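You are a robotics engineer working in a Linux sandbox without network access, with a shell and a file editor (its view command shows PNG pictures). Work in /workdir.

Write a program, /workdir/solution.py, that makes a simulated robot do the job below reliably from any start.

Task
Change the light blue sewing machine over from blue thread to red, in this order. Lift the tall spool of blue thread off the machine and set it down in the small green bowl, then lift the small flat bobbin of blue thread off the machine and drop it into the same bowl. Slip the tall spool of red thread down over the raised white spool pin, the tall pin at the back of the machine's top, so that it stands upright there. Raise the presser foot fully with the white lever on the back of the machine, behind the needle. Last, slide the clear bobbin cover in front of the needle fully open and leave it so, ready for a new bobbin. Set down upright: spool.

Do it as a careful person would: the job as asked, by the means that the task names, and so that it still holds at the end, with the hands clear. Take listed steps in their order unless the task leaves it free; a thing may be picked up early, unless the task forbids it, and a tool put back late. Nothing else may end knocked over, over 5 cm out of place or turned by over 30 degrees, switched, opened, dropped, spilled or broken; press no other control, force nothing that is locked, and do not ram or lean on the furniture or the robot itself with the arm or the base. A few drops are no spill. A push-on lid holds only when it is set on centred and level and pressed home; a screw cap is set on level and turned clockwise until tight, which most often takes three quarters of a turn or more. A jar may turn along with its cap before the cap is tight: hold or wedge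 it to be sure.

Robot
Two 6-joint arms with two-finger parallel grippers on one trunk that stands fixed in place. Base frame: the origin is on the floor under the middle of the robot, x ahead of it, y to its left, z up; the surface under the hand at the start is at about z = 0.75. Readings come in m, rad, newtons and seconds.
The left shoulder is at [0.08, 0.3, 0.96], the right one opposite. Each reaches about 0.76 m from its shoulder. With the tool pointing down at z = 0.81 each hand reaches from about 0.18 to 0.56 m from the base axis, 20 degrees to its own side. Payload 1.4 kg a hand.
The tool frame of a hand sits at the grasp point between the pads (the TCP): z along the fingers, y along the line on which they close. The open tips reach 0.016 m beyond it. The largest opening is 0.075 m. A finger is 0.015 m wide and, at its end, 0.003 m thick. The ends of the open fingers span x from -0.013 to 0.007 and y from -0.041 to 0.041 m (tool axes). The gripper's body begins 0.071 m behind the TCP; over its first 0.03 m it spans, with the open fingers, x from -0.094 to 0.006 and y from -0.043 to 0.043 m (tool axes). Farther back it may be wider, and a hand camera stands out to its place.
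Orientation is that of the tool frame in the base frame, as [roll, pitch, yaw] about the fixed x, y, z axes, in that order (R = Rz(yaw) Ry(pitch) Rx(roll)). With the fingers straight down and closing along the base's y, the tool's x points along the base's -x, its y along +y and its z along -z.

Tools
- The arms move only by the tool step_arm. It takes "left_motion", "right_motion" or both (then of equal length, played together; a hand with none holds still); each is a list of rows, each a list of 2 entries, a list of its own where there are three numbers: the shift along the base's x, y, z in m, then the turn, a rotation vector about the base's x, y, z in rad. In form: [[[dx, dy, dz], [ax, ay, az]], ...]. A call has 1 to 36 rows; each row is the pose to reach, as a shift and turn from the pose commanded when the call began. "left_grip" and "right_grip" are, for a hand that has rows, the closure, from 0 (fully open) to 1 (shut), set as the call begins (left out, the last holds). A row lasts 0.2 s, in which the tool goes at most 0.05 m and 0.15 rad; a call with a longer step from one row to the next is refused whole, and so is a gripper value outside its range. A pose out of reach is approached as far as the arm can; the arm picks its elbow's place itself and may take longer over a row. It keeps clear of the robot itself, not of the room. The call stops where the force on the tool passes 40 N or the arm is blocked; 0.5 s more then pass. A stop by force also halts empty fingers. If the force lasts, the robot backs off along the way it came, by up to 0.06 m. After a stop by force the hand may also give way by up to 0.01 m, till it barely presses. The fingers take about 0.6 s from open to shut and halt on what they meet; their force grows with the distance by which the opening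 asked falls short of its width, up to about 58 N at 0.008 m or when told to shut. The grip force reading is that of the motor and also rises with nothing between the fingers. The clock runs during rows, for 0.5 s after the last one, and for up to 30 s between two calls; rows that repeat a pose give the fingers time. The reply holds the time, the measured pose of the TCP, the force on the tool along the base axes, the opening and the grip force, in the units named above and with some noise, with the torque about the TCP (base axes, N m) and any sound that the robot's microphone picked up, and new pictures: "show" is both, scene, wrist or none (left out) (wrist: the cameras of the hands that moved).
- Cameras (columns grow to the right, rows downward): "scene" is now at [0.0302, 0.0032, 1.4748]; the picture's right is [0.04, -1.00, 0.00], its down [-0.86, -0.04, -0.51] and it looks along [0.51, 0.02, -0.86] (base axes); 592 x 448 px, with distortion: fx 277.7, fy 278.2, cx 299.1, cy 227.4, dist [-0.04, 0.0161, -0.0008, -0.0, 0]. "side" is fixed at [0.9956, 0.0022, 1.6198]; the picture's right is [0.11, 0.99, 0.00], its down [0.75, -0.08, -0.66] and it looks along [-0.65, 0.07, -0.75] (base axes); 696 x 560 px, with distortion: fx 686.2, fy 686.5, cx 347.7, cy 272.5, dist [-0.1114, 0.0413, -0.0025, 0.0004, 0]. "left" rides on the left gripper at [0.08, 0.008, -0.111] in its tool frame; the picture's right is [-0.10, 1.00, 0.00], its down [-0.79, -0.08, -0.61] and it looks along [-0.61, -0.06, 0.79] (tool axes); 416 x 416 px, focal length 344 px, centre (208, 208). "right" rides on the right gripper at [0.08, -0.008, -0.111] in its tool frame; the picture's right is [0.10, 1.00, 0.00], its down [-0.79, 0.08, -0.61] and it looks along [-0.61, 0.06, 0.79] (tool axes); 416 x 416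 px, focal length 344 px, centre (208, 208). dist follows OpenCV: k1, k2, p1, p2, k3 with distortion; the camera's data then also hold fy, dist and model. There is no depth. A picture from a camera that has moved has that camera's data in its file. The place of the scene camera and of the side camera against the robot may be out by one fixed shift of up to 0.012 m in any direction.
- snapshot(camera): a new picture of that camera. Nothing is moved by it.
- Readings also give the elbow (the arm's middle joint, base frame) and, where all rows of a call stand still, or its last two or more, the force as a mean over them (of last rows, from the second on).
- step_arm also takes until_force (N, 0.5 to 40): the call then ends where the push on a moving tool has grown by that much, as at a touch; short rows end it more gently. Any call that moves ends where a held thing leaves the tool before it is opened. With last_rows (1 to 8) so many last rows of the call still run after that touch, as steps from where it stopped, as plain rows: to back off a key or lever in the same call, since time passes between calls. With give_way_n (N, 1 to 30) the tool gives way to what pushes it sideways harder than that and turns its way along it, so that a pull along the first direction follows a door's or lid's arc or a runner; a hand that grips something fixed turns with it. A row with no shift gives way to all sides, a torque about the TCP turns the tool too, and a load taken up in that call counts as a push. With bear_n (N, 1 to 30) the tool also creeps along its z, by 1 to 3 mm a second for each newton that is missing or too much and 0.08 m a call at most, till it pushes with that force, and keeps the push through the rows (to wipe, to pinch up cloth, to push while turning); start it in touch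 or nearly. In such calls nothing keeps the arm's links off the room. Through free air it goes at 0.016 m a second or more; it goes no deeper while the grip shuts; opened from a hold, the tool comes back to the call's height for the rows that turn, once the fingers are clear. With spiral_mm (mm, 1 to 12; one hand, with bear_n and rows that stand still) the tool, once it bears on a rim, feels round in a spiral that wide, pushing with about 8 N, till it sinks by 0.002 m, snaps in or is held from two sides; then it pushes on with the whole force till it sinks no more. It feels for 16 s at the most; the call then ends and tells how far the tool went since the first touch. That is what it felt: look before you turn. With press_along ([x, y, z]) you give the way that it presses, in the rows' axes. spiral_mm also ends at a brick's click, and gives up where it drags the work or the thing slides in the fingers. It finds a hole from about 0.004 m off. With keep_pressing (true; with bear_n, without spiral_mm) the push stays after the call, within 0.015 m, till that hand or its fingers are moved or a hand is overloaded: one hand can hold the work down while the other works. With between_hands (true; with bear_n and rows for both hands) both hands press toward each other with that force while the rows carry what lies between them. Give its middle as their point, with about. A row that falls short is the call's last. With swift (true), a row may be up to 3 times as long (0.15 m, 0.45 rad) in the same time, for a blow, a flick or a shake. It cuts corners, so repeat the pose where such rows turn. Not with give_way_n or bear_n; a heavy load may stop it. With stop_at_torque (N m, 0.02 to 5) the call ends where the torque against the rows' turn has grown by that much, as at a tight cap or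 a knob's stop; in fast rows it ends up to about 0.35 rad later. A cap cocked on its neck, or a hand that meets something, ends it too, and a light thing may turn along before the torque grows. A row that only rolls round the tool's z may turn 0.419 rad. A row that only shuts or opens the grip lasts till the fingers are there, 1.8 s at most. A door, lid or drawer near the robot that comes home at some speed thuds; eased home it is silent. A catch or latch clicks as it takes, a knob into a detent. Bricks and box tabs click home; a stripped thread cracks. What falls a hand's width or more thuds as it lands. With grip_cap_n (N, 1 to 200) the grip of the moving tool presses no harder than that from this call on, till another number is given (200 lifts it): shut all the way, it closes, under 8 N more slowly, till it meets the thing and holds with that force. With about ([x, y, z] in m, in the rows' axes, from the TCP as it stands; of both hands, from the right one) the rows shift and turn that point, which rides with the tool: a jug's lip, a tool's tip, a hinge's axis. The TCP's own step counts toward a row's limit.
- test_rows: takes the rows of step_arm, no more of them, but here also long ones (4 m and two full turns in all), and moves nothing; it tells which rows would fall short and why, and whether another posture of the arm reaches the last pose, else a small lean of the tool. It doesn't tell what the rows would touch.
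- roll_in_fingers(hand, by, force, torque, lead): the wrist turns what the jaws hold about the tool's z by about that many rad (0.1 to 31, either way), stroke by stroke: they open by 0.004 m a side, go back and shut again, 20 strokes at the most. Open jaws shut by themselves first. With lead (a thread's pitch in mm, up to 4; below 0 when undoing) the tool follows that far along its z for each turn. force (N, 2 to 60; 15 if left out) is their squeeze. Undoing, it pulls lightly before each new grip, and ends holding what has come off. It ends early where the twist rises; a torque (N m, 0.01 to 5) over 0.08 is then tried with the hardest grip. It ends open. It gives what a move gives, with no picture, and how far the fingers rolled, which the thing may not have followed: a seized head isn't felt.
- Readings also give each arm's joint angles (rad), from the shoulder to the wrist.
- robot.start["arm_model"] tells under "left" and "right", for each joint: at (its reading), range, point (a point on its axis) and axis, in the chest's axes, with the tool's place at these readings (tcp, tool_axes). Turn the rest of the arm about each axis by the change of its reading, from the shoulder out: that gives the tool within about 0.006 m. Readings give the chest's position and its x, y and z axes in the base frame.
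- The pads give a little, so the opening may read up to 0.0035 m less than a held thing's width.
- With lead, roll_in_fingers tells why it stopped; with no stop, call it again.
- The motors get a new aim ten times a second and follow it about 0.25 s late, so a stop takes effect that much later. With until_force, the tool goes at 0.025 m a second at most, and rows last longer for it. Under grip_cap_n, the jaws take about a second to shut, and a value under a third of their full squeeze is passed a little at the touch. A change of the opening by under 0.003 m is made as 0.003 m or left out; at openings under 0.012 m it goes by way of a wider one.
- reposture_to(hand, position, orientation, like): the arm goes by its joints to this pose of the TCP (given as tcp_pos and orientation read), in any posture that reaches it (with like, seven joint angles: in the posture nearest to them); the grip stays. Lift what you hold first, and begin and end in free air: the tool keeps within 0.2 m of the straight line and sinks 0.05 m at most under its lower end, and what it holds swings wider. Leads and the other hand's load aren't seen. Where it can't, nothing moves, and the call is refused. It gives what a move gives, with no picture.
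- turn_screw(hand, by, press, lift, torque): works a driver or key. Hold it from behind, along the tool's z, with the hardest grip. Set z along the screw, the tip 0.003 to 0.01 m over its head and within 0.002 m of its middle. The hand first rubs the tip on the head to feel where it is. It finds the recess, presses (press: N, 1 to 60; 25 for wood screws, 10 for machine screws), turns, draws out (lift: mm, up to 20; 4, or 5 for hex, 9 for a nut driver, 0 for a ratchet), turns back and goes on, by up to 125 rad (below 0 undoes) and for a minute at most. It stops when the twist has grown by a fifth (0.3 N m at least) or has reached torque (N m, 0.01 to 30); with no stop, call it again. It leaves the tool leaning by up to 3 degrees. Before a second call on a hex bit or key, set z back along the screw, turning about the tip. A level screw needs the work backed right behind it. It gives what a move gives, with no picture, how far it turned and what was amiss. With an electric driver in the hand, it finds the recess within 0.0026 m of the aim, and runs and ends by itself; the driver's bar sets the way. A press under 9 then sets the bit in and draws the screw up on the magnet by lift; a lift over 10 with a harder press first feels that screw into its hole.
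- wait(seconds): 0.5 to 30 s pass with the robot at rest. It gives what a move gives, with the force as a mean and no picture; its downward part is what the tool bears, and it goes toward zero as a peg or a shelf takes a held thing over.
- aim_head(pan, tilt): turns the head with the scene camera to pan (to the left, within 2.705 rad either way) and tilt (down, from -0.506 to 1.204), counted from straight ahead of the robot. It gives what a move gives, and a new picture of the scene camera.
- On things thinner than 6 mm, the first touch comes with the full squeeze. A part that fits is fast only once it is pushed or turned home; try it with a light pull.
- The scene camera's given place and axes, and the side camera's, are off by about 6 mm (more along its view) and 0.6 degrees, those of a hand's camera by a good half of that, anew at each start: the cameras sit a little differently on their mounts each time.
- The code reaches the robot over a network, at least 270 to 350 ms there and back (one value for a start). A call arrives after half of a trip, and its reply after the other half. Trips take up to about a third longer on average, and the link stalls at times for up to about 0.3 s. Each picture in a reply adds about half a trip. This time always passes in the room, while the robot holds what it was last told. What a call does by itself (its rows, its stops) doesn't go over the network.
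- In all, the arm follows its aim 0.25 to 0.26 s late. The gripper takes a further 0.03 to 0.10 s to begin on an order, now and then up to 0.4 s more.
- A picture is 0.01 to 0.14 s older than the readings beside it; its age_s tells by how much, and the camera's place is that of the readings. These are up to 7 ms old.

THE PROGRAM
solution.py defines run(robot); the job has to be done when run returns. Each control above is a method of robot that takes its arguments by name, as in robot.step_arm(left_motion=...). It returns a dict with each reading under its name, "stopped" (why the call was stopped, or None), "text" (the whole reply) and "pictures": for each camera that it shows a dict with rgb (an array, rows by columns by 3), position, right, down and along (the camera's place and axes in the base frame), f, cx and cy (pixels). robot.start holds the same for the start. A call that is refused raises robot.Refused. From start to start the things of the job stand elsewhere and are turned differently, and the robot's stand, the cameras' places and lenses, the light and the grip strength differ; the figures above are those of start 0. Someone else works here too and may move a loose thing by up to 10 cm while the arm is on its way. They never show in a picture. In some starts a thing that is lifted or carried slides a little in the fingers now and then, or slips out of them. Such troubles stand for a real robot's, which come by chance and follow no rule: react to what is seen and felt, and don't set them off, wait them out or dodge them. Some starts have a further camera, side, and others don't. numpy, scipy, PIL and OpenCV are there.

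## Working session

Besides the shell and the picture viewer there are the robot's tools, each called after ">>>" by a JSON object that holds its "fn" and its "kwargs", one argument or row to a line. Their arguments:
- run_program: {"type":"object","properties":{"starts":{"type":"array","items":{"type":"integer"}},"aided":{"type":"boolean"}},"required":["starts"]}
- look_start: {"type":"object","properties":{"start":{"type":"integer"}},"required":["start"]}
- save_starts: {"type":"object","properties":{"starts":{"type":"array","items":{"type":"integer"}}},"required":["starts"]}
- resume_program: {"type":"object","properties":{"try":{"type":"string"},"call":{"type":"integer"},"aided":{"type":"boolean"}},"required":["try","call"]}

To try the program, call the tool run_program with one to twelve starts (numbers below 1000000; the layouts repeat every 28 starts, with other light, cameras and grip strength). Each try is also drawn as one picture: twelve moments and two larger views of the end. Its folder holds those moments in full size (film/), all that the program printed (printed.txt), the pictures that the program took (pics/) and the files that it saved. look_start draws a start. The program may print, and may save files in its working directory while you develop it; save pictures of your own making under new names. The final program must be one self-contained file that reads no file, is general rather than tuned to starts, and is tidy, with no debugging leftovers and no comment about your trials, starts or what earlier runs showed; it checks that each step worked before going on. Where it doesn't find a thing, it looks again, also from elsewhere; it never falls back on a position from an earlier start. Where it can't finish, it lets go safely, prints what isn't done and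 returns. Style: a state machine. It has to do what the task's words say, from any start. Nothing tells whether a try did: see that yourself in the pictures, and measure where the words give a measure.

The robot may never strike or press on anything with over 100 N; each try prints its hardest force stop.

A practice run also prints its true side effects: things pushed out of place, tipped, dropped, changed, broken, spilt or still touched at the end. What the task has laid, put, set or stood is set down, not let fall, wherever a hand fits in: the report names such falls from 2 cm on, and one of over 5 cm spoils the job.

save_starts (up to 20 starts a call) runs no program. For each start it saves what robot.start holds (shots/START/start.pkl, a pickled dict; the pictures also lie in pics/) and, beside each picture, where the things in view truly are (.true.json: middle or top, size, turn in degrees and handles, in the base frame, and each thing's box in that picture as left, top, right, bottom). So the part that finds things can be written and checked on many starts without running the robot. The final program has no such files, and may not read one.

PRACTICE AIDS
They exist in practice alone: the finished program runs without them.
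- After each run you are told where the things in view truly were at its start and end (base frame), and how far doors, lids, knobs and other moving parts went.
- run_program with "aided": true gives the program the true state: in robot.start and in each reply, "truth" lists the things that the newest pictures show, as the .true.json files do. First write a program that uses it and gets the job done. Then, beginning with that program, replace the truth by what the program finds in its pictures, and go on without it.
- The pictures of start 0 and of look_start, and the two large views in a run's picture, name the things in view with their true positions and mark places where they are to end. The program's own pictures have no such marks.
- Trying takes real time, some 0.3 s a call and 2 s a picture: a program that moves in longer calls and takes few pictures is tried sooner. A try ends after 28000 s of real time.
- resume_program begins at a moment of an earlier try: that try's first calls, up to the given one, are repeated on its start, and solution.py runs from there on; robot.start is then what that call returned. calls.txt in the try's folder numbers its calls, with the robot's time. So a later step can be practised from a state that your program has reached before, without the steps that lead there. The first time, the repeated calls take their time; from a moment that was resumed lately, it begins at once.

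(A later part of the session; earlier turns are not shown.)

```bash
cd /workdir; ls; cat build.sh; wc -l src/*.py; grep "recognise bowl" runs/039_start120/out.txt | head -20
```

```text
build.sh
dev
good038.py
pics
runs
shots
solution.py
src
start0
#!/bin/bash
# build.sh [dev files...] : solution.py from src/ plus the given development files
cd /workdir; cat src/*.py "$@" > solution.py; python -c "import ast;ast.parse(open('solution.py').read())"; wc -l solution.py
  141 src/a_geom.py
  149 src/b_shapes.py
  209 src/c_models.py
  190 src/d_view.py
  155 src/e_chain.py
  117 src/f_room.py
  342 src/g_arm.py
  158 src/h_find.py
   47 src/i_plan.py
  483 src/j_job.py
 1991 total
    recognise bowl 100 0.93 [-345.8  -73.5    2. ] guess [-345.   -69.1    0. ] 
    recognise bowl 39 0.61 [-355.5  -69.5    1. ] guess [-364.   -68.8    2. ] 
    recognise bowl 27 0.24 None guess [-370.8 -120.9    1. ] 
    recognise bowl 79 0.80 [-345.4  -69.7    0.9] guess [-345.5  -69.8   -0. ] 
    recognise bowl 104 0.90 [-347.8  -69.6    0.7] guess [-345.4  -69.7    0.9] 
    recognise bowl 79 0.74 [-347.1  -69.4    1.1] guess [-347.8  -69.6    0.7] 
```

```bash
cd /workdir; cat src/j_job.py
```

```text
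# ---------------------------------------------------------------- the job

class State(Enum):
    """Each state is carried out by the Job's method of the same name, which returns the next one."""
    (SURVEY, NEXT_STEP, FIND, GRASP, CARRY, STAND_ON_TOP, STAND_IN_BOWL, DROP_IN_BOWL, CHECK_BOWL, AIM_AT_PIN,
     SLIP_ON_PIN, RAISE_FOOT, OPEN_COVER, RECOVER, GIVE_UP, CLEAR_HANDS, END) = range(17)


Step = namedtuple('Step', 'words start reel delivery')
STEPS = (Step('find the sewing machine', State.SURVEY, None, None),
         Step('stand the blue spool in the bowl', State.FIND, BLUE_SPOOL, State.STAND_IN_BOWL),
         Step('drop the blue bobbin into the bowl', State.FIND, BOBBIN, State.DROP_IN_BOWL),
         Step('slip the red spool over the spool pin', State.FIND, RED_SPOOL, State.AIM_AT_PIN),
         Step('raise the presser foot', State.RAISE_FOOT, None, None),
         Step('slide the bobbin cover open', State.OPEN_COVER, None, None))


class Job:
    PATIENCE = 12                                    # so often a state may be entered for one step
    HOVER = 16 * MM                                  # the spool's height over the pin while it is being aimed

    def __init__(self, robot):
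        self.robot = robot
        self.arms = [Arm(robot, side) for side in ('left', 'right')]
        self.arm = self.arms[0]                      # the one at work
        self.room = self.base = None
        self.places = {}
        self.clearance = self.HOVER                  # the spool's height over the pin, as last seen
        self.cover = 0.0                             # how far it is open
        self.to_do = list(STEPS)
        self.visits = Counter()                      # by state and step
        self.cameras = [camera for camera in ('scene', 'side') if camera in robot.start['pictures']]
        self.outlooks = itertools.cycle([(name, None) for name in self.cameras] + [('scene', 0.35), ('scene', -0.35)])
        self.side_views = itertools.cycle([(85, 8), (65, 14), (100, 2)])

    def run(self):
        state = State.NEXT_STEP
        while state is not State.END:
            self.visits[state, len(self.to_do)] += 1
            if self.visits[state, len(self.to_do)] > self.PATIENCE:
                state = State.GIVE_UP
            try:
                state = getattr(self, state.name.lower())()
            except (Trouble, self.robot.Refused, np.linalg.LinAlgError) as trouble:
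                print(f'{state.name}: {trouble}')
                state = {State.GIVE_UP: State.CLEAR_HANDS, State.CLEAR_HANDS: State.END}.get(state, State.RECOVER)
        for step in self.to_do:
            print(f'Not done: {step.words}.')

    @property
    def reel(self):
        return self.to_do[0].reel

    def step_done(self):
        print(f'Done: {self.to_do.pop(0).words}.')
        return State.NEXT_STEP

    def use(self, arm):
        arm.other.park()
        self.arm = arm

    def note(self, thing, foot):
        """Remember where a thing rests; a spool that stands in the bowl has moved along with it."""
        if thing is BOWL and self.reel is BOBBIN and self.in_bowl(self.places[BLUE_SPOOL]):
            self.note(BLUE_SPOOL, shifted(self.places[BLUE_SPOOL], place(foot) - place(self.places[BOWL])))
        self.places[thing], self.room.solids[thing.name] = foot, thing.solid(foot)

    # ------------------------------------------------------------ searching

    def look(self):
        view = self.arm.look()
        view.hide(grid(*THREAD_GUIDE).T * MM, 0)
        if self.reel is BOBBIN:
            view.hide(apply(PIN, grid((-2.4, 2.4), (-2.4, 2.4), (0, 44)).T * MM), 1)
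        return view

    def overview(self, camera):
        """A picture from a camera that does not ride on a hand, with the arms out of its way."""
        for arm in self.arms:
            arm.park()
        return View(self.robot.snapshot(camera=camera)['pictures'][camera])

    def look_at(self, point, swing=0, elevation=40, distance=230 * MM):
        """A picture of a point by the arm at work or, if the other one is much nearer to it, by that one."""
        def effort(arm):
            return length(point - arm.shoulder) - 0.15 * (arm is self.arm) - bool(arm.load)
        for arm in sorted(self.arms, key=effort):
            try:
                self.use(arm)
                arm.face(point, arm.bearing(point) + swing, elevation, distance, below=20 if arm.load else 10)
                if not arm.load and arm.gap < 0.9 * arm.OPEN:
                    arm.set_gap(arm.OPEN)
                return self.look()
            except Trouble as trouble:
                print(trouble)

    def wide_views(self):
        for camera in self.cameras:
            view = self.overview(camera)
            view.camera = self.base @ view.camera
            yield view
        for point in ((30, 110, 0), (-180, 110, 0), (-80, -30, 236), (-320, -40, 0), (-150, -190, 0), (50, -200, 0)):
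            view = self.look_at(mm(*point), elevation=45, distance=0.36)
            if view:
                yield view

    def guesses(self, thing):
        """Places near the machine where the thing may be."""
        if thing in self.places:
            yield self.places[thing]
        for view in self.wide_views():
            likely = [foot for score, foot in spot(view, thing) if score > 0.25 and length(place(foot) - MIDDLE) < 0.5]
            yield from likely[:2]

    def sight(self, view, thing, guess, doubt):
        """The pose of the thing as the picture shows it at or near the guess, or None."""
        foot = recognise(view, thing, guess, doubt)
        floor = BOWL_FLOOR if thing is not BOWL and self.in_bowl(guess) else 0.0
        for score, other in spot(view, thing, floor) if foot is None else ():
            if foot is None and score > 0.5 and length(place(other) - place(guess)) < 0.15:
                foot = recognise(view, thing, other, 5)
        return foot

    def locate(self, thing):
        for guess in self.guesses(thing):
            view = self.look_at(apply(guess, thing.middle), distance=(280 if thing is BOWL else 220) * MM)
            foot = self.sight(view, thing, guess, 7) if view else None
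            if foot is not None:
                seats = [seat for seat in (PIN, WINDER) if length(place(seat) - place(foot)) < 5 * MM]
                return self.note(thing, seats[0] if seats and not is_lying(foot) else foot)
        raise Trouble(f'the {thing.name} is nowhere to be seen')

    def confirm(self, view, thing, doubt, must_show=True):
        """The thing's pose from a closer picture; it has to be still about where it was."""
        last = self.places[thing]
        foot = self.sight(view, thing, last, doubt)
        if foot is not None:
            self.note(thing, foot)
        elif not must_show or not view.shows(apply(last, 2 * thing.middle)):
            return last
        if foot is None or length(place(foot) - place(last)) > 4 * doubt * MM or foot[:3, 2] @ last[:3, 2] < 0.9:
            raise Trouble(f'the {thing.name} is not where it was')
        return foot

    def opening_of(self, part, point, angles):
        """How far a moving part is open, by the first picture that shows it; `point` is given in the part's frame."""
        for swing, elevation in angles:
            view = self.look_at(apply(part.shut, point), swing, elevation, 200 * MM)
            share = opening(view, part) if view else None
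            if share is not None:
                return share
        return 0.0

    def in_bowl(self, foot):
        return BOWL in self.places and length(place(foot) - place(self.places[BOWL])) < 50 * MM

    # ------------------------------------------------------------ planning

    @property
    def destination(self):
        return PIN if self.reel is RED_SPOOL else shifted(self.places[BOWL], BOWL_FLOOR * UP)

    def ways_to(self, spot, arm, grips):
        if self.reel is BOBBIN and self.in_bowl(spot):
            return drop_ways(arm, spot, grips)
        return ways(arm, self.reel, spot @ self.reel.spins, grips)

    def way_to(self, spot):
        """The best way to bring the load, as it is held, to a spot."""
        cost, tool = self.ways_to(spot, self.arm, inv(self.arm.held)[None])
        return Way(cost[0], tool[0])

    def costs(self, spot, so_far):
        """Adds to a table of costs, by arm and grip, what it takes to leave the reel on a spot."""
        total = so_far.copy()
        for arm, cost in zip(self.arms, total):
            cost[np.isfinite(cost)] += self.ways_to(spot, arm, self.reel.grips[np.isfinite(cost)]).cost
        return total

    def detours(self):
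        """For each rest spot, each arm and each grip: the cost of standing the reel there and delivering it afresh."""
        stand = np.array([self.costs(spot, np.zeros((2, len(self.reel.grips)))) for spot in REST_SPOTS])
        deliver = self.costs(self.destination, np.where(np.isfinite(stand).any(0), self.reel.insecurity, np.inf))
        return stand, (stand + deliver).min((1, 2))

    # ------------------------------------------------------------ handling

    def feel_hold(self, view):
        """Measure how the load sits in the fingers: it lies midway between the pads, but may have slid down there."""
        arm = self.arm
        axis = arm.taken[:3, 2]
        guess = pose(place(arm.taken) * [1, 0, 1]) @ turned(np.degrees(np.arctan2(axis[0], axis[2])), BACK)
        fit = Fit(view, self.reel.shape, inv(arm.camera) @ guess, spread([1, 0.25, 5], [0.35, 0.4, 0.1]))
        if fit.count >= 10 and fit.share > 0.5:
            arm.held = arm.camera @ fit.pose

    def upright(self, spot, tool):
        """The tool pose nearest to `tool` at which the load stands upright on the spot."""
        return pose(place(spot)) @ turned(heading_of((tool @ self.arm.held)[:3, 0])) @ inv(self.arm.held)

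    def release(self, foot):
        arm = self.arm
        arm.let_go(self.reel.opening)
        self.note(self.reel, foot)
        arm.glide(before(arm.tool), 6 * MM, afresh=True)

    def set_down(self, spot, tool):
        tool = self.upright(spot, tool)
        self.arm.glide(shifted(tool, 8 * MM * UP))
        if self.arm.lower(shifted(tool, -1.5 * MM * UP), 2.5 * MM) > 12 * MM:
            raise Trouble(f'the {self.reel.name} does not get down')
        self.release(pose(np.r_[place(self.arm.tool @ self.arm.held)[:2], place(spot)[2]]))

    def put_on(self, spots, onward):
        """Stand the load on the spot that costs least, together with what follows from there."""
        options = [self.way_to(spot) for spot in spots]
        cost = np.array([way.cost for way in options]) + onward
        if np.isinf(cost.min()):
            raise Trouble(f'there is no place to stand the {self.reel.name}')
        spot, tool = spots[cost.argmin()], options[cost.argmin()].tool
        self.arm.go(shifted(tool, lift_at(spot)), 12 * MM)
        self.feel_hold(self.look())
        self.set_down(spot, tool)

    def way_into_bowl(self):
        cost, tool = self.way_to(self.destination)
        if np.isinf(cost):
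            raise Trouble('the hand does not fit into the bowl')
        return tool

    def hover_over_bowl(self):
        """Bring the load over the bowl and look at both once more; returns the tool pose for letting go."""
        tool = self.way_into_bowl()
        self.arm.go(shifted(tool, 60 * MM * UP))
        view = self.look()
        self.feel_hold(view)
        if view.shows(apply(self.places[BOWL], BOWL.height * UP)):
            from_bowl = inv(self.places[BOWL]) @ tool
            return self.confirm(view, BOWL, 2.5) @ from_bowl
        self.locate(BOWL)
        tool = self.way_into_bowl()
        self.arm.go(shifted(tool, 60 * MM * UP))
        return tool

    def lean(self):
        return np.degrees(np.arccos(min((self.arm.tool @ self.arm.held)[2, 2], 1)))

    def watch_hold(self, view):
        """The load's pose as the other hand's camera shows it."""
        doubt = carried(spread([3, 3, 1.5], [0.5, 0.7, 0.1]), pose(self.reel.middle))
        fit = Fit(view, self.reel.shape, inv(view.camera) @ self.arm.tool @ self.arm.held, doubt)
        if fit.share < 0.5:
            raise Trouble("the other hand's camera does not make out the spool")
        return centred(view, view.camera @ fit.pose)

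    def offset_from_pin(self):
        """Where the load's foot is from the pin's tip. Each hand camera tells it well across its line of sight."""
        arm = self.arm
        own, other = arm.look(), arm.other.look(beside_other=True)
        self.feel_hold(own)
        watched = self.watch_hold(other)
        weights, total = np.zeros((3, 3)), np.zeros(3)
        for view, foot, doubt in ((own, arm.tool @ arm.held, 2.0), (other, watched, 0.3 if other.anchored else 2.0)):
            tip = pin_tip(view, doubt)
            sight = unit(tip - place(view.camera))
            weight = np.eye(3) - 0.98 * np.outer(sight, sight)
            weights, total = weights + weight, total + weight @ (place(foot) - tip)
        return np.linalg.solve(weights, total)

    def miss_of_pin(self):
        """The load's height over the pin's tip, and by how much it would miss the tip if the shoulder lowered it."""
        offset = self.offset_from_pin()
        return offset[2], offset + offset[2] * self.arm.dip_way(place(self.arm.held))[0]

    def bring_fingertips(self, stations, awkward, touched):
        """Shut the hand that best works through one row of the stations, take it to the first, and return the row."""
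        cost = np.array([arm.rate(stations, [0], [touched], 6 * MM) for arm in self.arms]) + awkward
        if np.isinf(cost.min()):
            raise Trouble('no hand gets there')
        side, row = np.unravel_index(cost.argmin(), cost.shape)
        self.use(self.arms[side])
        self.arm.set_gap(0)
        self.arm.go(stations[row, 0], 15 * MM)
        self.arm.look()
        return stations[row]

    # ------------------------------------------------------------ states

    def next_step(self):
        return self.to_do[0].start if self.to_do else State.CLEAR_HANDS

    def survey(self):
        camera, pan = next(self.outlooks)
        if pan:
            self.robot.aim_head(pan=pan, tilt=0.9)
        machine = find_machine(self.overview(camera))
        if machine is None:
            raise Trouble('the machine is not in the picture')
        self.base = inv(machine)
        self.room = Room(self.base)
        self.note(BLUE_SPOOL, PIN)
        self.note(BOBBIN, WINDER)
        for arm, other in (self.arms, self.arms[::-1]):
            arm.move_in(self.room, self.base, other)
        for arm in self.arms[::-1]:
            self.use(arm)
            if not arm.calibrate():
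                raise Trouble(f'the {arm.side} camera does not make out the machine')
        return self.step_done()

    def find(self):
        reel = self.reel
        if reel is not RED_SPOOL and BOWL not in self.places:
            self.locate(BOWL)
        self.locate(reel)
        foot = self.places[reel]
        there = foot is PIN if reel is RED_SPOOL else self.in_bowl(foot)
        return self.step_done() if there and (reel is BOBBIN or not is_lying(foot)) else State.GRASP

    def grasp(self):
        reel, foot = self.reel, self.places[self.reel]
        takes = [ways(arm, reel, alike(reel, foot), reel.grips) for arm in self.arms]
        take = np.array([way.cost for way in takes]) + reel.insecurity
        cost = self.costs(self.destination, take)
        if cost.min() > 7:
            stand, onward = self.detours()
            cost = np.minimum(cost, take + (stand + onward[:, None, None]).min(0))
        if np.isinf(cost.min()):
            raise Trouble(f'no hand can take the {reel.name} where it is')
        side, grip = np.unravel_index(cost.argmin(), cost.shape)
        arm, hold = self.arms[side], inv(foot) @ takes[side].tool[grip]
        self.use(arm)
        arm.go(before(foot @ hold), 15 * MM)
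        arm.set_gap(reel.opening)
        foot = self.confirm(self.look(), reel, 4)
        for _ in range(3):
            arm.glide(foot @ hold, 6 * MM)
            foot = self.confirm(self.look(), reel, 2.5, must_show=False)
            if length(place(inv(foot) @ arm.tool) - place(hold)) < 2 * MM:
                break
        arm.set_gap(0, grip_cap_n=25)
        if not arm.spans(reel):
            arm.set_gap(reel.opening)
            raise Trouble(f'the fingers missed the {reel.name}')
        arm.load = reel
        arm.held = arm.taken = inv(arm.tool) @ foot @ hold @ inv(reel.grips[grip])
        del self.room.solids[reel.name]
        arm.glide(shifted(arm.tool, lift_at(foot)), 4 * MM)
        return State.CARRY

    def carry(self):
        self.feel_hold(self.look())
        return self.to_do[0].delivery if np.isfinite(self.way_to(self.destination).cost) else State.STAND_ON_TOP

    def stand_on_top(self):
        self.put_on(REST_SPOTS, self.detours()[1])
        return State.FIND

    def stand_in_bowl(self):
        tool = self.hover_over_bowl()
        self.set_down(shifted(self.places[BOWL], BOWL_FLOOR * UP), tool)
        return State.FIND

    def drop_in_bowl(self):
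        self.arm.glide(self.hover_over_bowl())
        self.release(self.places[BOWL])
        return State.CHECK_BOWL

    def check_bowl(self):
        for swing, elevation in ((0, 58), (45, 45), (-45, 45), (0, 35)):
            view = self.look_at(apply(self.places[BOWL], BOWL.middle), swing, elevation)
            spool = self.sight(view, BLUE_SPOOL, self.places[BLUE_SPOOL], 5) if view else None
            if spool is not None and area_beside(view, self.places[BOWL], spool) > 100 * MM ** 2:
                self.note(BLUE_SPOOL, spool)
                self.step_done()
                self.to_do[:0] = [step for step in STEPS if step.reel is BLUE_SPOOL and is_lying(spool)]
                return State.NEXT_STEP
        return State.FIND

    def aim_at_pin(self):
        arm, helper = self.arm, self.arm.other
        seated = self.way_to(PIN).tool
        arm.go(self.upright(pose(PIN_TIP + self.HOVER * UP), seated), 15 * MM)
        swing, elevation = next(self.side_views)
        heading = heading_of(seated[:3, 2]) + (swing if helper.side == 'right' else -swing)
        helper.face(PIN_TIP, heading, elevation, 210 * MM, 20 * MM)
        way = arm.dip_way(place(arm.held))[0]
        aim = self.upright(pose(PIN_TIP - self.HOVER * way), seated)
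        for attempt in range(18):
            arm.settle(arm.posture_for(aim))
            height, miss = self.miss_of_pin()
            allowed = (0.7 + 0.025 * attempt) * MM
            if length(miss) < allowed and self.lean() < 2.5:
                arm.dip(place(arm.held), height - 6 * MM)
                self.clearance, miss = self.miss_of_pin()
                if length(miss) < allowed:
                    return State.SLIP_ON_PIN
            better = -max(0.9 / (attempt + 1), 0.35) * miss + 0.3 * (height - self.HOVER) * way
            aim = self.upright(shifted(aim @ arm.held, better), aim)
        raise Trouble('the spool does not come to rest over the pin')

    def slip_on_pin(self):
        arm = self.arm
        arm.dip(place(arm.held), self.clearance + 3 * MM)
        offset = self.offset_from_pin()
        if length(offset[:2]) > 2 * MM:
            raise Trouble('the spool missed the pin')
        seat = place(arm.tool @ arm.held) - offset + place(PIN) - PIN_TIP
        for _ in range(10):
            foot = arm.tool @ arm.held
            height = (place(foot) - seat)[2]
            if height < 11 * MM:
                break
            arm.sink(pose(seat + max(height - 8 * MM, 8 * MM) * UP) @ turned(heading_of(foot[:3, 0])))
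        else:
            raise Trouble('the spool does not get down on the pin')
        self.release(PIN)
        return State.FIND

    def raise_foot(self):
        heading, pitch, roll = grid(range(-140, -39, 10), range(-12, 25, 6), (-90, 90))
        under = hand_pose(apply(LEVER.shut, mm(0, 32, -41)), heading, pitch, roll) @ pose(mm(0, 0, -5))
        stations = np.stack([under @ pose(mm(0, 0, -35)), under, shifted(under, 50 * MM * UP)], 1)
        awkward = (pitch / 15) ** 2 + ((heading + 90) / 40) ** 2
        outside, under, raised = self.bring_fingertips(stations, awkward, 'lever')
        self.arm.glide(under)
        self.look()
        self.arm.glide(raised, 4 * MM)
        self.arm.shove(8 * MM * UP)
        self.arm.glide(shifted(under, 25 * MM * UP), afresh=True)
        self.arm.glide(shifted(outside, 25 * MM * UP))
        if self.opening_of(LEVER, mm(0, 30, 5), ((0, 0), (-25, 10), (20, 20))) < 0.94:
            raise Trouble('the presser foot is not fully up')
        return self.step_done()

    def open_cover(self):
        """The cover lies flush with the bed: the fingertips press on it and draw it along by friction."""
        shut = place(COVER.shut) + 13 * MM * BACK
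        heading, pitch, roll = grid(range(-20, 131, 10), range(16, 50, 4), (0, -20, 20, -40, 40, -60, 60, -75, 75))
        touch = hand_pose(shut + self.cover * COVER.travel[:3], heading, pitch, roll) @ pose(-FINGERTIP)
        end = hand_pose(shut + COVER.travel[:3] - 3 * MM * BACK, heading, pitch, roll) @ pose(-FINGERTIP)
        stations = np.stack([shifted(touch, mm(0, -28, 20)), shifted(touch, 3 * MM * BACK), shifted(touch, 8 * MM * UP),
                             shifted(end, mm(0, -12, -4)), end], 1)
        awkward = ((pitch - 26) / 20) ** 2 + ((heading - 80) / 60) ** 2 + np.abs(roll) / 20
        _, _, over, _, end = self.bring_fingertips(stations, awkward, 'bed')
        arm = self.arm
        arm.glide(over)
        arm.glide(shifted(over, -12 * MM * UP), 3 * MM)
        press = 42 * MM * arm.dip_way(FINGERTIP)[0]
        arm.shove(press)
        arm.push((apply(end, FINGERTIP) - apply(arm.tool, FINGERTIP)) * BACK, 24 * MM)
        arm.shove(20 * MM * UP - press)
        arm.glide(shifted(arm.tool, mm(0, -25, 20)), afresh=True)
        self.cover = self.opening_of(COVER, COVER.travel[:3], ((30, 30), (0, 25), (50, 40)))
        if self.cover < 0.96:
            raise Trouble('the cover is not fully open')
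        return self.step_done()

    def recover(self):
        arm = self.arm
        if self.room and arm.calibration and arm.is_cramped():
            arm.glide(shifted(arm.tool, 45 * MM * UP) if arm.load else before(arm.tool), 5 * MM, afresh=True)
        if not arm.load:
            return State.NEXT_STEP
        if self.reel is not RED_SPOOL:
            self.locate(BOWL)
        needs_new_grip = self.visits[State.RECOVER, len(self.to_do)] % 3 == 0
        return State.STAND_ON_TOP if needs_new_grip else State.CARRY

    def give_up(self):
        if self.arm.load:
            spots = np.r_[REST_SPOTS, TABLE_SPOTS]
            self.put_on(spots, np.zeros(len(spots)))
        return State.CLEAR_HANDS

    def clear_hands(self):
        for arm in (self.arm, self.arm.other):
            arm.park()
        return State.END


def run(robot):
    Job(robot).run()
```

```bash
cd /workdir; cat src/h_find.py src/d_view.py
```

```text
# ---------------------------------------------------------------- finding things

TABLE_HEIGHT = 0.75


def find_machine(view):
    """The machine's pose in the base frame from a picture of the scene camera, or None."""
    inside = grid(range(-205, 60, 26), (-72, -30, 12), (55, 140, 175, 230)).T * MM
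    inside = inside[MACHINE.solid(inside) == MACHINE.IN_BODY]
    tint = np.sqrt(view.tint('light blue')) * view.clear
    x, y, yaw = grid(np.arange(0.3, 0.95, 0.02), np.arange(-0.6, 0.7, 0.02), range(0, 360, 15))
    guesses = pose(np.c_[x, y, np.full(len(x), TABLE_HEIGHT)]) @ turned(yaw)
    scores = np.concatenate([view.at(tint, view.project(apply(inv(view.camera) @ some, inside))).mean(1)
                             for some in np.array_split(guesses, 20)])
    fits = []
    for _ in range(24):
        best = scores.argmax()
        scores[(np.hypot(x - x[best], y - y[best]) < 0.035) & (yaw == yaw[best])] = 0
        fits.append(Fit(view, MACHINE, inv(view.camera) @ guesses[best], spread([15, 12, 7], [0.6, 0.6, 5])))
    fit = max(fits, key=lambda fit: fit.merit)
    return view.camera @ fit.pose if fit.count > 30 and fit.share > 0.55 else None


def spot(view, thing, floor=0.0):
    """Places where the thing would explain a patch of its colour, as (how well, pose); the best comes first.

    It may rest on the machine's top or, beside the machine, at the height `floor`.
    """
    tinted = cv2.morphologyEx(np.uint8(view.tint(thing.colour) > 0.5), cv2.MORPH_CLOSE, np.ones((3, 3))) & view.clear
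    eye, found = place(view.camera), []
    for contour in cv2.findContours(tinted, cv2.RETR_EXTERNAL, cv2.CHAIN_APPROX_SIMPLE)[0]:
        patch = cv2.convexHull(np.float32(contour + grid((-.5, .5), (-.5, .5)).T).reshape(-1, 2))
        area = cv2.contourArea(patch)
        if area < 16:
            continue
        options = []
        for height, rest in itertools.product((floor, TOP), thing.rests):
            middle, aim = apply(rest, thing.middle), centroid(patch)
            for _ in range(2):
                ray = axes(view.camera) @ view.rays(aim)[0]
                reach = (height + middle[2] - eye[2]) / ray[2]
                foot = shifted(rest, eye + reach * ray - middle)
                points = apply(inv(view.camera) @ foot, thing.patch(apply(inv(foot), eye)))
                if not 0.06 < reach < 1.5 or len(points) < 6:
                    break
                drawn = cv2.convexHull(np.float32(view.project(points)))
                if not 0.3 < cv2.contourArea(drawn) / area < 4:
                    break
                aim = aim + centroid(patch) - centroid(drawn)
            else:
                middle = apply(foot, thing.middle)
                beneath = np.r_[middle[:2], 30 * MM if height == floor else TOP - 6 * MM]
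                on_machine = MACHINE.solid(beneath) != MACHINE.AIR
                if on_machine == (height == TOP) and not MACHINE.hides(middle[None], eye)[0]:
                    shared = cv2.intersectConvexConvex(patch, drawn)[0]
                    options.append((shared / (area + cv2.contourArea(drawn) - shared) - 0.05 * is_lying(rest), foot))
        if options:
            found.append(max(options, key=lambda option: option[0]))
    return sorted(found, key=lambda option: -option[0])


def pin_tip(view, doubt):
    """Where the picture shows the spool pin's tip. The pin mirrors the machine's blue, unless it is brightly lit."""
    def fit(shape, aside, doubt):
        return Fit(view, shape, inv(view.camera) @ shifted(PIN, aside), spread([doubt, doubt, 1.2], [0.2, 0.2, 0.01]))

    def merit(fit):
        aside = (place(view.camera @ fit.pose) - place(PIN)) @ across
        return fit.share * (1.6 if fit.shape is BLUISH_PIN else 1) - (aside / (9 * MM)) ** 2
    across = unit(np.cross(UP, place(PIN) - place(view.camera)))
    plain = [fit(PLAIN_PIN, share * doubt * MM * across, 0.3) for share in np.linspace(-1.3, 1.3, 9)]
    best = max(fit(BLUISH_PIN, 0, doubt), *plain, key=merit)
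    return apply(view.camera @ best.pose if best.share > 0.35 else PIN, PIN_TIP - place(PIN))


def centred(view, foot):
    """A spool's pose, set midway between the thread's two sides. A sheen makes its side seem to lie farther in."""
    across = unit(np.cross(UP, apply(inv(foot), place(view.camera))))
    aside, heights = np.arange(0, 16, 0.1), np.arange(6, 20)
    reach, sheen = np.zeros(2), np.zeros(2)
    for side, way in enumerate((across, -across)):
        pixels = view.project(apply(inv(view.camera) @ foot, (aside[:, None] * way + heights[:, None, None] * UP) * MM))
        rows = view.is_clear(pixels).all(1) | (heights < 10)
        colours = gaussian_filter1d(view.colours(pixels)[rows].mean(0), 4, axis=0)
        edge = (np.gradient(colours @ COLOUR_MIX[LESS_RED]) * (aside > 8.5)).argmax()
        whiteness = colours[:edge - 19, 1] / (colours[:edge - 19, 0] + 10)
        reach[side], sheen[side] = aside[edge], max(whiteness[-1] - whiteness.min() - 0.12, 0.01)
    reach += np.clip(23.5 - reach.sum(), 0, 2) * sheen / sheen.sum()
    return foot @ pose((reach[0] - reach[1]) / 2 * MM * across)


def area_beside(view, bowl, spool):
    """The area that something other than the spool covers on the bowl's green floor."""
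    def mask(foot, radius, *heights):
        points = apply(inv(view.camera) @ foot, np.concatenate([radius * fan(UP, 5) + z * UP for z in heights]) * MM)
        return cv2.fillConvexPoly(np.zeros_like(view.clear), cv2.convexHull(np.int32(np.rint(view.project(points)))), 1)
    mouth = mask(bowl, 54, 46) & view.clear
    green = np.log(cv2.GaussianBlur(view.rgb, (0, 0), 1) + 10) @ [-0.5, 1, -0.5]
    covered = mouth & mask(bowl, 36, 7, 18) & ~mask(spool, 14.5, 0, 44) & (green < np.median(green[mouth > 0]) - 0.06)
    pixel = length(place(bowl) - place(view.camera)) / view.focal[0]
    return cv2.morphologyEx(covered, cv2.MORPH_OPEN, np.ones((3, 3))).sum() * pixel ** 2


def contrast(view, part, T):
    """How well a moving part at the pose T stands out from its surroundings, in the same way on all of its sides."""
    T = inv(view.camera) @ T
    _, points, out, _ = part.shape.edges(place(inv(T)))
    pixels = view.project(apply(T, points))
    normals = unit(view.project(apply(T, points + 0.1 * MM * out)) - pixels)
    if view.is_clear(pixels + 2 * normals).mean() < 0.8:
        return 0.0
    across = np.array([-2.2, -1.2, 1.5, 2.5])[:, None] * normals[:, None, None]
    colours = np.log(view.colours(pixels[:, None, None] + grid((-.7, 0, .7), (-.7, 0, .7)).T[:, None] + across) + 20)
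    rise = np.clip((colours[:, :, 2:].mean(2) - colours[:, :, :2].mean(2)) @ COLOUR_MIX[part.mixes].T, -0.1, 0.1)
    sides = np.rint((heading_of(normals) - np.median(heading_of(normals) % 90)) / 90) % 4
    by_side = np.array([rise[sides == side].mean(0) for side in np.unique(sides)])
    return (by_side.mean(0) + by_side.min(0)).max()


def opening(view, part):
    """How far a moving part is open, as a share of its travel, or None if the picture does not tell."""
    shares = np.linspace(0, 1.1, 34)
    scores = np.array([contrast(view, part, part.shut @ twist_pose(share * part.travel)) for share in shares])
    share = shares[scores > scores.max() - 0.005].mean()
    rival = scores[np.abs(shares - share) > 0.15].max()
    return share if scores.max() > max(0.11, 1.5 * rival) else None


def centroid(polygon):
    moments = cv2.moments(polygon)
    return np.array([moments['m10'], moments['m01']]) / moments['m00']


def is_lying(foot):
    return abs(foot[2, 2]) < 0.8


def behind_machine(view):
    return lambda points: MACHINE.hides(apply(view.camera, points) - 1.5 * MM * UP, place(view.camera))


def recognise(view, thing, foot, doubt):
    """The pose of a thing that rests within about `doubt` mm of `foot`, or None if it does not show there."""
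    lean = [6, 6, 0.1] if is_lying(foot) else [1, 1, 0.1]
    shift = axes(foot).T @ spread([doubt, doubt, 1.5], 0)[:3, :3] @ axes(foot)
    covariance = spread(0, lean)
    covariance[:3, :3] = shift
    fit = Fit(view, thing.shape, inv(view.camera) @ foot, carried(covariance, pose(thing.middle)), behind_machine(view))
    if fit.count < 12 or fit.share < 0.55:
        return None
    seen = view.camera @ fit.pose
    sight = apply(seen, thing.middle) - place(view.camera)
    by_size = (0.2 * MM / thing.radius) ** -2        # blur makes the distance of a small thing doubtful
    by_guess = sight / mm(doubt, doubt, 1.5) ** 2
    seen = shifted(seen, sight * (by_guess @ (place(foot) - place(seen))) / (by_guess @ sight + by_size))
    return seen if is_lying(foot) else pose(place(seen))


# ---------------------------------------------------------------- pictures and edge fitting

class View:
    """A picture with its lens. `camera` is its pose as the robot reports it."""

    def __init__(self, picture):
        self.rgb = np.asarray(picture['rgb'], np.float32)
        self.height, self.width = self.rgb.shape[:2]
        self.focal = np.array([picture['f'], picture.get('fy', picture['f'])])
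        self.centre = np.array([picture['cx'], picture['cy']]) - 0.5
        self.dist = np.array(picture.get('dist', np.zeros(5)), float)
        ways = np.c_[picture['right'], picture['down'], picture['along']]
        self.camera = pose(picture['position'], nearest_rotation(ways))
        self.clear = np.zeros((self.height, self.width), np.uint8)
        self.clear[3:-3, 3:-3] = 1
        self.anchored = False                        # whether the machine in it has confirmed the camera's pose
        self._slopes = {}

    def project(self, points):
        xy = points[..., :2] / np.maximum(points[..., 2:], 0.005)
        if self.dist.any():
            k1, k2, p1, p2, k3 = self.dist
            x, y = xy[..., :1], xy[..., 1:]
            r2 = np.minimum(x * x + y * y, 4.0)
            xy = xy * (1 + r2 * (k1 + r2 * (k2 + r2 * k3))) + np.concatenate(
                [2 * p1 * x * y + p2 * (r2 + 2 * x * x), p1 * (r2 + 2 * y * y) + 2 * p2 * x * y], -1)
        return xy * self.focal + self.centre

    def rays(self, pixels):
        xy = (np.asarray(pixels, float).reshape(-1, 1, 2) - self.centre) / self.focal
        xy = cv2.undistortPoints(xy, np.eye(3), self.dist)[:, 0]
        return np.c_[xy, np.ones(len(xy))]

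    def hide(self, points, margin):
        """Leave the convex hull of these points out of all fits."""
        points = apply(inv(self.camera), points)
        if points[:, 2].max() < 0.02:
            return
        hull = cv2.convexHull(np.clip(np.rint(self.project(points)), -5000, 5000).astype(np.int32))
        cv2.fillConvexPoly(self.clear, hull, 0)
        cv2.polylines(self.clear, [hull], True, 0, 2 * margin + 1)

    def is_clear(self, pixels):
        return self.at(self.clear, pixels) > 0

    def shows(self, point):
        """Whether a point lies in the clear part of the picture, with the machine not in front of it."""
        pixel = self.project(apply(inv(self.camera), point))
        return self.is_clear(pixel) and not MACHINE.hides(point[None], place(self.camera))[0]

    def colours(self, pixels):
        spots = np.asarray(pixels, np.float32).reshape(len(pixels), -1, 2)
        found = cv2.remap(self.rgb, spots, None, cv2.INTER_LINEAR, borderMode=cv2.BORDER_REPLICATE)
        return found.reshape(np.shape(pixels)[:-1] + (3,))

    def tint(self, name):
        """How well each pixel has this colour, from 0 to 1."""
        smooth = cv2.GaussianBlur(self.rgb, (0, 0), 0.7)
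        logs = np.log(smooth + 10)
        greys = logs[np.ptp(logs, axis=2) < 0.2]
        r, g, b = np.moveaxis(logs - np.median(greys - greys.mean(1, keepdims=True), 0), 2, 0)
        ramp = lambda value, start, end: np.clip((value - start) / (end - start), 0, 1)
        return {'light blue': ramp(b - r, .1, .5) * ramp(b - r, .8, .6) * ramp(smooth[..., 2], 70, 100),
                'green': ramp(g - (r + b) / 2, .04, .08) * ramp(b - r, -.25, -.12) * ramp(g - b, -.04, .02),
                'red': ramp(r - g, .35, .6) * ramp(g - b, .28, .16),
                'blue': ramp(b - r, .3, .5) * ramp(b - g, .18, .3)}[name]

    def at(self, image, pixels):
        u = np.clip(np.rint(pixels[..., 0]).astype(int), 0, self.width - 1)
        v = np.clip(np.rint(pixels[..., 1]).astype(int), 0, self.height - 1)
        return image[v, u]

    def slopes(self, blur):
        """Per colour mix and pixel the direction of the edge there, of length 0 (none) to 1 (strong)."""
        if blur not in self._slopes:
            smooth = cv2.GaussianBlur(self.rgb, (0, 0), blur)
            brightness = smooth.max(2)[None, :, :, None] + 60
            slope = np.stack([np.moveaxis(np.gradient(smooth, axis=a) @ COLOUR_MIX.T, 2, 0) for a in (1, 0)], -1)
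            slope *= 2.5 * blur / brightness
            self._slopes[blur] = slope / (np.linalg.norm(slope, axis=-1, keepdims=True) + 0.09)
        return self._slopes[blur]


class Fit:
    """The pose of a shape in a camera's frame, found from a guess with the covariance of a twist in the shape's frame.

    `hidden` tells for points in the camera's frame whether something covers them.
    """

    def __init__(self, view, shape, guess, covariance, hidden=None):
        self.view, self.shape, self.guess, self.pose = view, shape, guess, guess
        self.covariance, self.hidden = covariance, hidden
        self.information = np.zeros((6, 6))
        self.found = ()
        self._search()
        for reach in (4.0, 3.0, 2.0, 2.0):
            self._refine(reach)

    @property
    def count(self):
        return int(np.sum(self.found))

    @property
    def share(self):
        return self.count / max(len(self.found), 1)

    @property
    def merit(self):
        return self.count * self.share

    def _samples(self, spacing):
        """The edge samples that show, about `spacing` pixels apart: pixels, normals and how they follow a twist."""
        index, points, out, mix = self.shape.edges(place(inv(self.pose)))
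        at = lambda p: self.view.project(apply(self.pose, p))
        pixels = at(points)
        cell = np.c_[np.floor(pixels / spacing), mix]
        keep = np.unique(cell, axis=0, return_index=True)[1]
        keep = keep[apply(self.pose, points[keep])[:, 2] > 0.02]
        keep = keep[~self.hidden(apply(self.pose, points[keep]))] if self.hidden else keep
        index, points, out, mix, pixels = index[keep], points[keep], out[keep], mix[keep], pixels[keep]
        by_shift = np.stack([(at(points + 1e-5 * e) - pixels) / 1e-5 for e in np.eye(3)], -1)
        normals = unit(np.einsum('nij,nj->ni', by_shift, self.shape.tangent[index])[:, ::-1] * [1, -1])
        normals *= np.sign(np.einsum('ni,nij,nj->n', normals, by_shift, out))[:, None]
        by_twist = np.concatenate([by_shift, np.cross(points[:, None], by_shift)], -1)
        return index, points, pixels, normals, mix, by_twist

    def _search(self):
        """Annealed random search for the pose whose edges agree best with the picture."""
        _, points, pixels, normals, mix, by_twist = self._samples(5.0)
        near = np.all((pixels > -60) & (pixels < [self.view.width + 60, self.view.height + 60]), 1)
        if near.sum() < 8:
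            return
        random = np.random.default_rng(0)
        pick = random.permutation(np.flatnonzero(near))[:260]
        points, normals, mix, by_twist = points[pick], normals[pick], mix[pick], by_twist[pick]
        root = np.linalg.cholesky(self.covariance)
        motion = np.einsum('ni,nij->nj', normals, by_twist) @ root
        squares, modes = np.linalg.eigh(motion.T @ motion / len(pick))
        sway = np.sqrt(np.maximum(squares, 1e-9))
        blurs = [b for b in (6.0, 3.0) if b < sway.max() / 1.5] + [1.5, 1.5]
        trials = random.normal(size=(int(np.clip(np.prod(1 + 2.5 * sway / blurs[0]) * 12, 500, 12000)), 6)) * 1.3
        trials[0] = 0
        for blur in blurs[:1] + blurs:
            at = self.view.project(apply(self.guess @ twist_pose(trials @ (root @ modes).T), points))
            u = np.clip(np.rint(at[..., 0]).astype(int), 0, self.view.width - 1)
            v = np.clip(np.rint(at[..., 1]).astype(int), 0, self.view.height - 1)
            slope = self.view.slopes(blur)[mix, v, u]
            rise, aslant = dot(slope, normals), dot(slope, normals[:, ::-1] * [1, -1])
            agree = np.where(mix == ANY_CHANGE, np.abs(rise), rise) - 0.7 * np.abs(aslant)
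            score = np.where(self.view.clear[v, u], np.maximum(agree, 0), 0.15).sum(1) - 0.4 * dot(trials, trials)
            best = trials[np.argsort(-score)[:16]]
            jitter = np.minimum(0.5 * blur / sway, 0.7) * random.normal(size=(50, 16, 6)) * random.random((50, 16, 1))
            trials = np.r_[best, (best + jitter).reshape(-1, 6)]
        self.pose = self.guess @ twist_pose(root @ modes @ best[0])

    def _refine(self, reach):
        """Measure each edge across its line, within `reach` pixels, and fit the pose to the measurements."""
        index, _, pixels, normals, mix, by_twist = self._samples(3.0)
        keep = self.view.is_clear(pixels + 2 * normals) & self.view.is_clear(pixels - 2 * normals)
        index, pixels, normals, mix, by_twist = index[keep], pixels[keep], normals[keep], mix[keep], by_twist[keep]
        self.found = np.zeros(len(index), bool)
        if len(index) < 6:
            return
        across = np.arange(-reach - 2.5, reach + 2.51, 0.5)
        spots = (pixels[:, None, None] + across[None, :, None, None] * normals[:, None, None]
                 + np.array([-1.0, 0, 1])[None, None, :, None] * (normals[:, ::-1] * [1, -1])[:, None, None])
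        colours = self.view.colours(spots).mean(2)
        kernel = np.array([-.15, -.3, -.35, -.2, 0, .2, .35, .3, .15])
        change = sliding_window_view(colours / (colours.max((1, 2), keepdims=True) + 60), 9, 1) @ kernel
        rise = np.where((mix == ANY_CHANGE)[:, None], 0.7 * length(change), dot(change, COLOUR_MIX[mix][:, None]))
        left, middle, right = rise[:, :-2], rise[:, 1:-1], rise[:, 2:]
        places = across[5:-5]
        peaks = np.where((middle >= left) & (middle > right), middle, 0)
        k = (peaks * np.exp(-0.5 * (places / reach) ** 2)).argmax(1)
        n = np.arange(len(k))
        bend = np.minimum(left[n, k] - 2 * middle[n, k] + right[n, k], -1e-9)
        offset = places[k] + 0.25 * np.clip((left[n, k] - right[n, k]) / bend, -1, 1)
        strength = np.clip((peaks[n, k] - 0.025) / 0.06, 0, 1)
        J = np.einsum('ni,nij->nj', normals, by_twist)
        prior = np.linalg.inv(self.covariance)
        so_far, step = pose_twist(inv(self.guess) @ self.pose), np.zeros(6)
        for _ in range(5):
            error = offset - J @ step
            weight = strength / (1 + (error / (0.3 * reach)) ** 2) ** 2 / 0.8 ** 2
            self.information = J.T @ (J * weight[:, None])
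            step = np.linalg.solve(self.information + prior, J.T @ (weight * offset) - prior @ so_far)
        self.pose = self.pose @ twist_pose(step)
        self.found = (strength > 0.15) & (np.abs(offset - J @ step) < 1.2)
```

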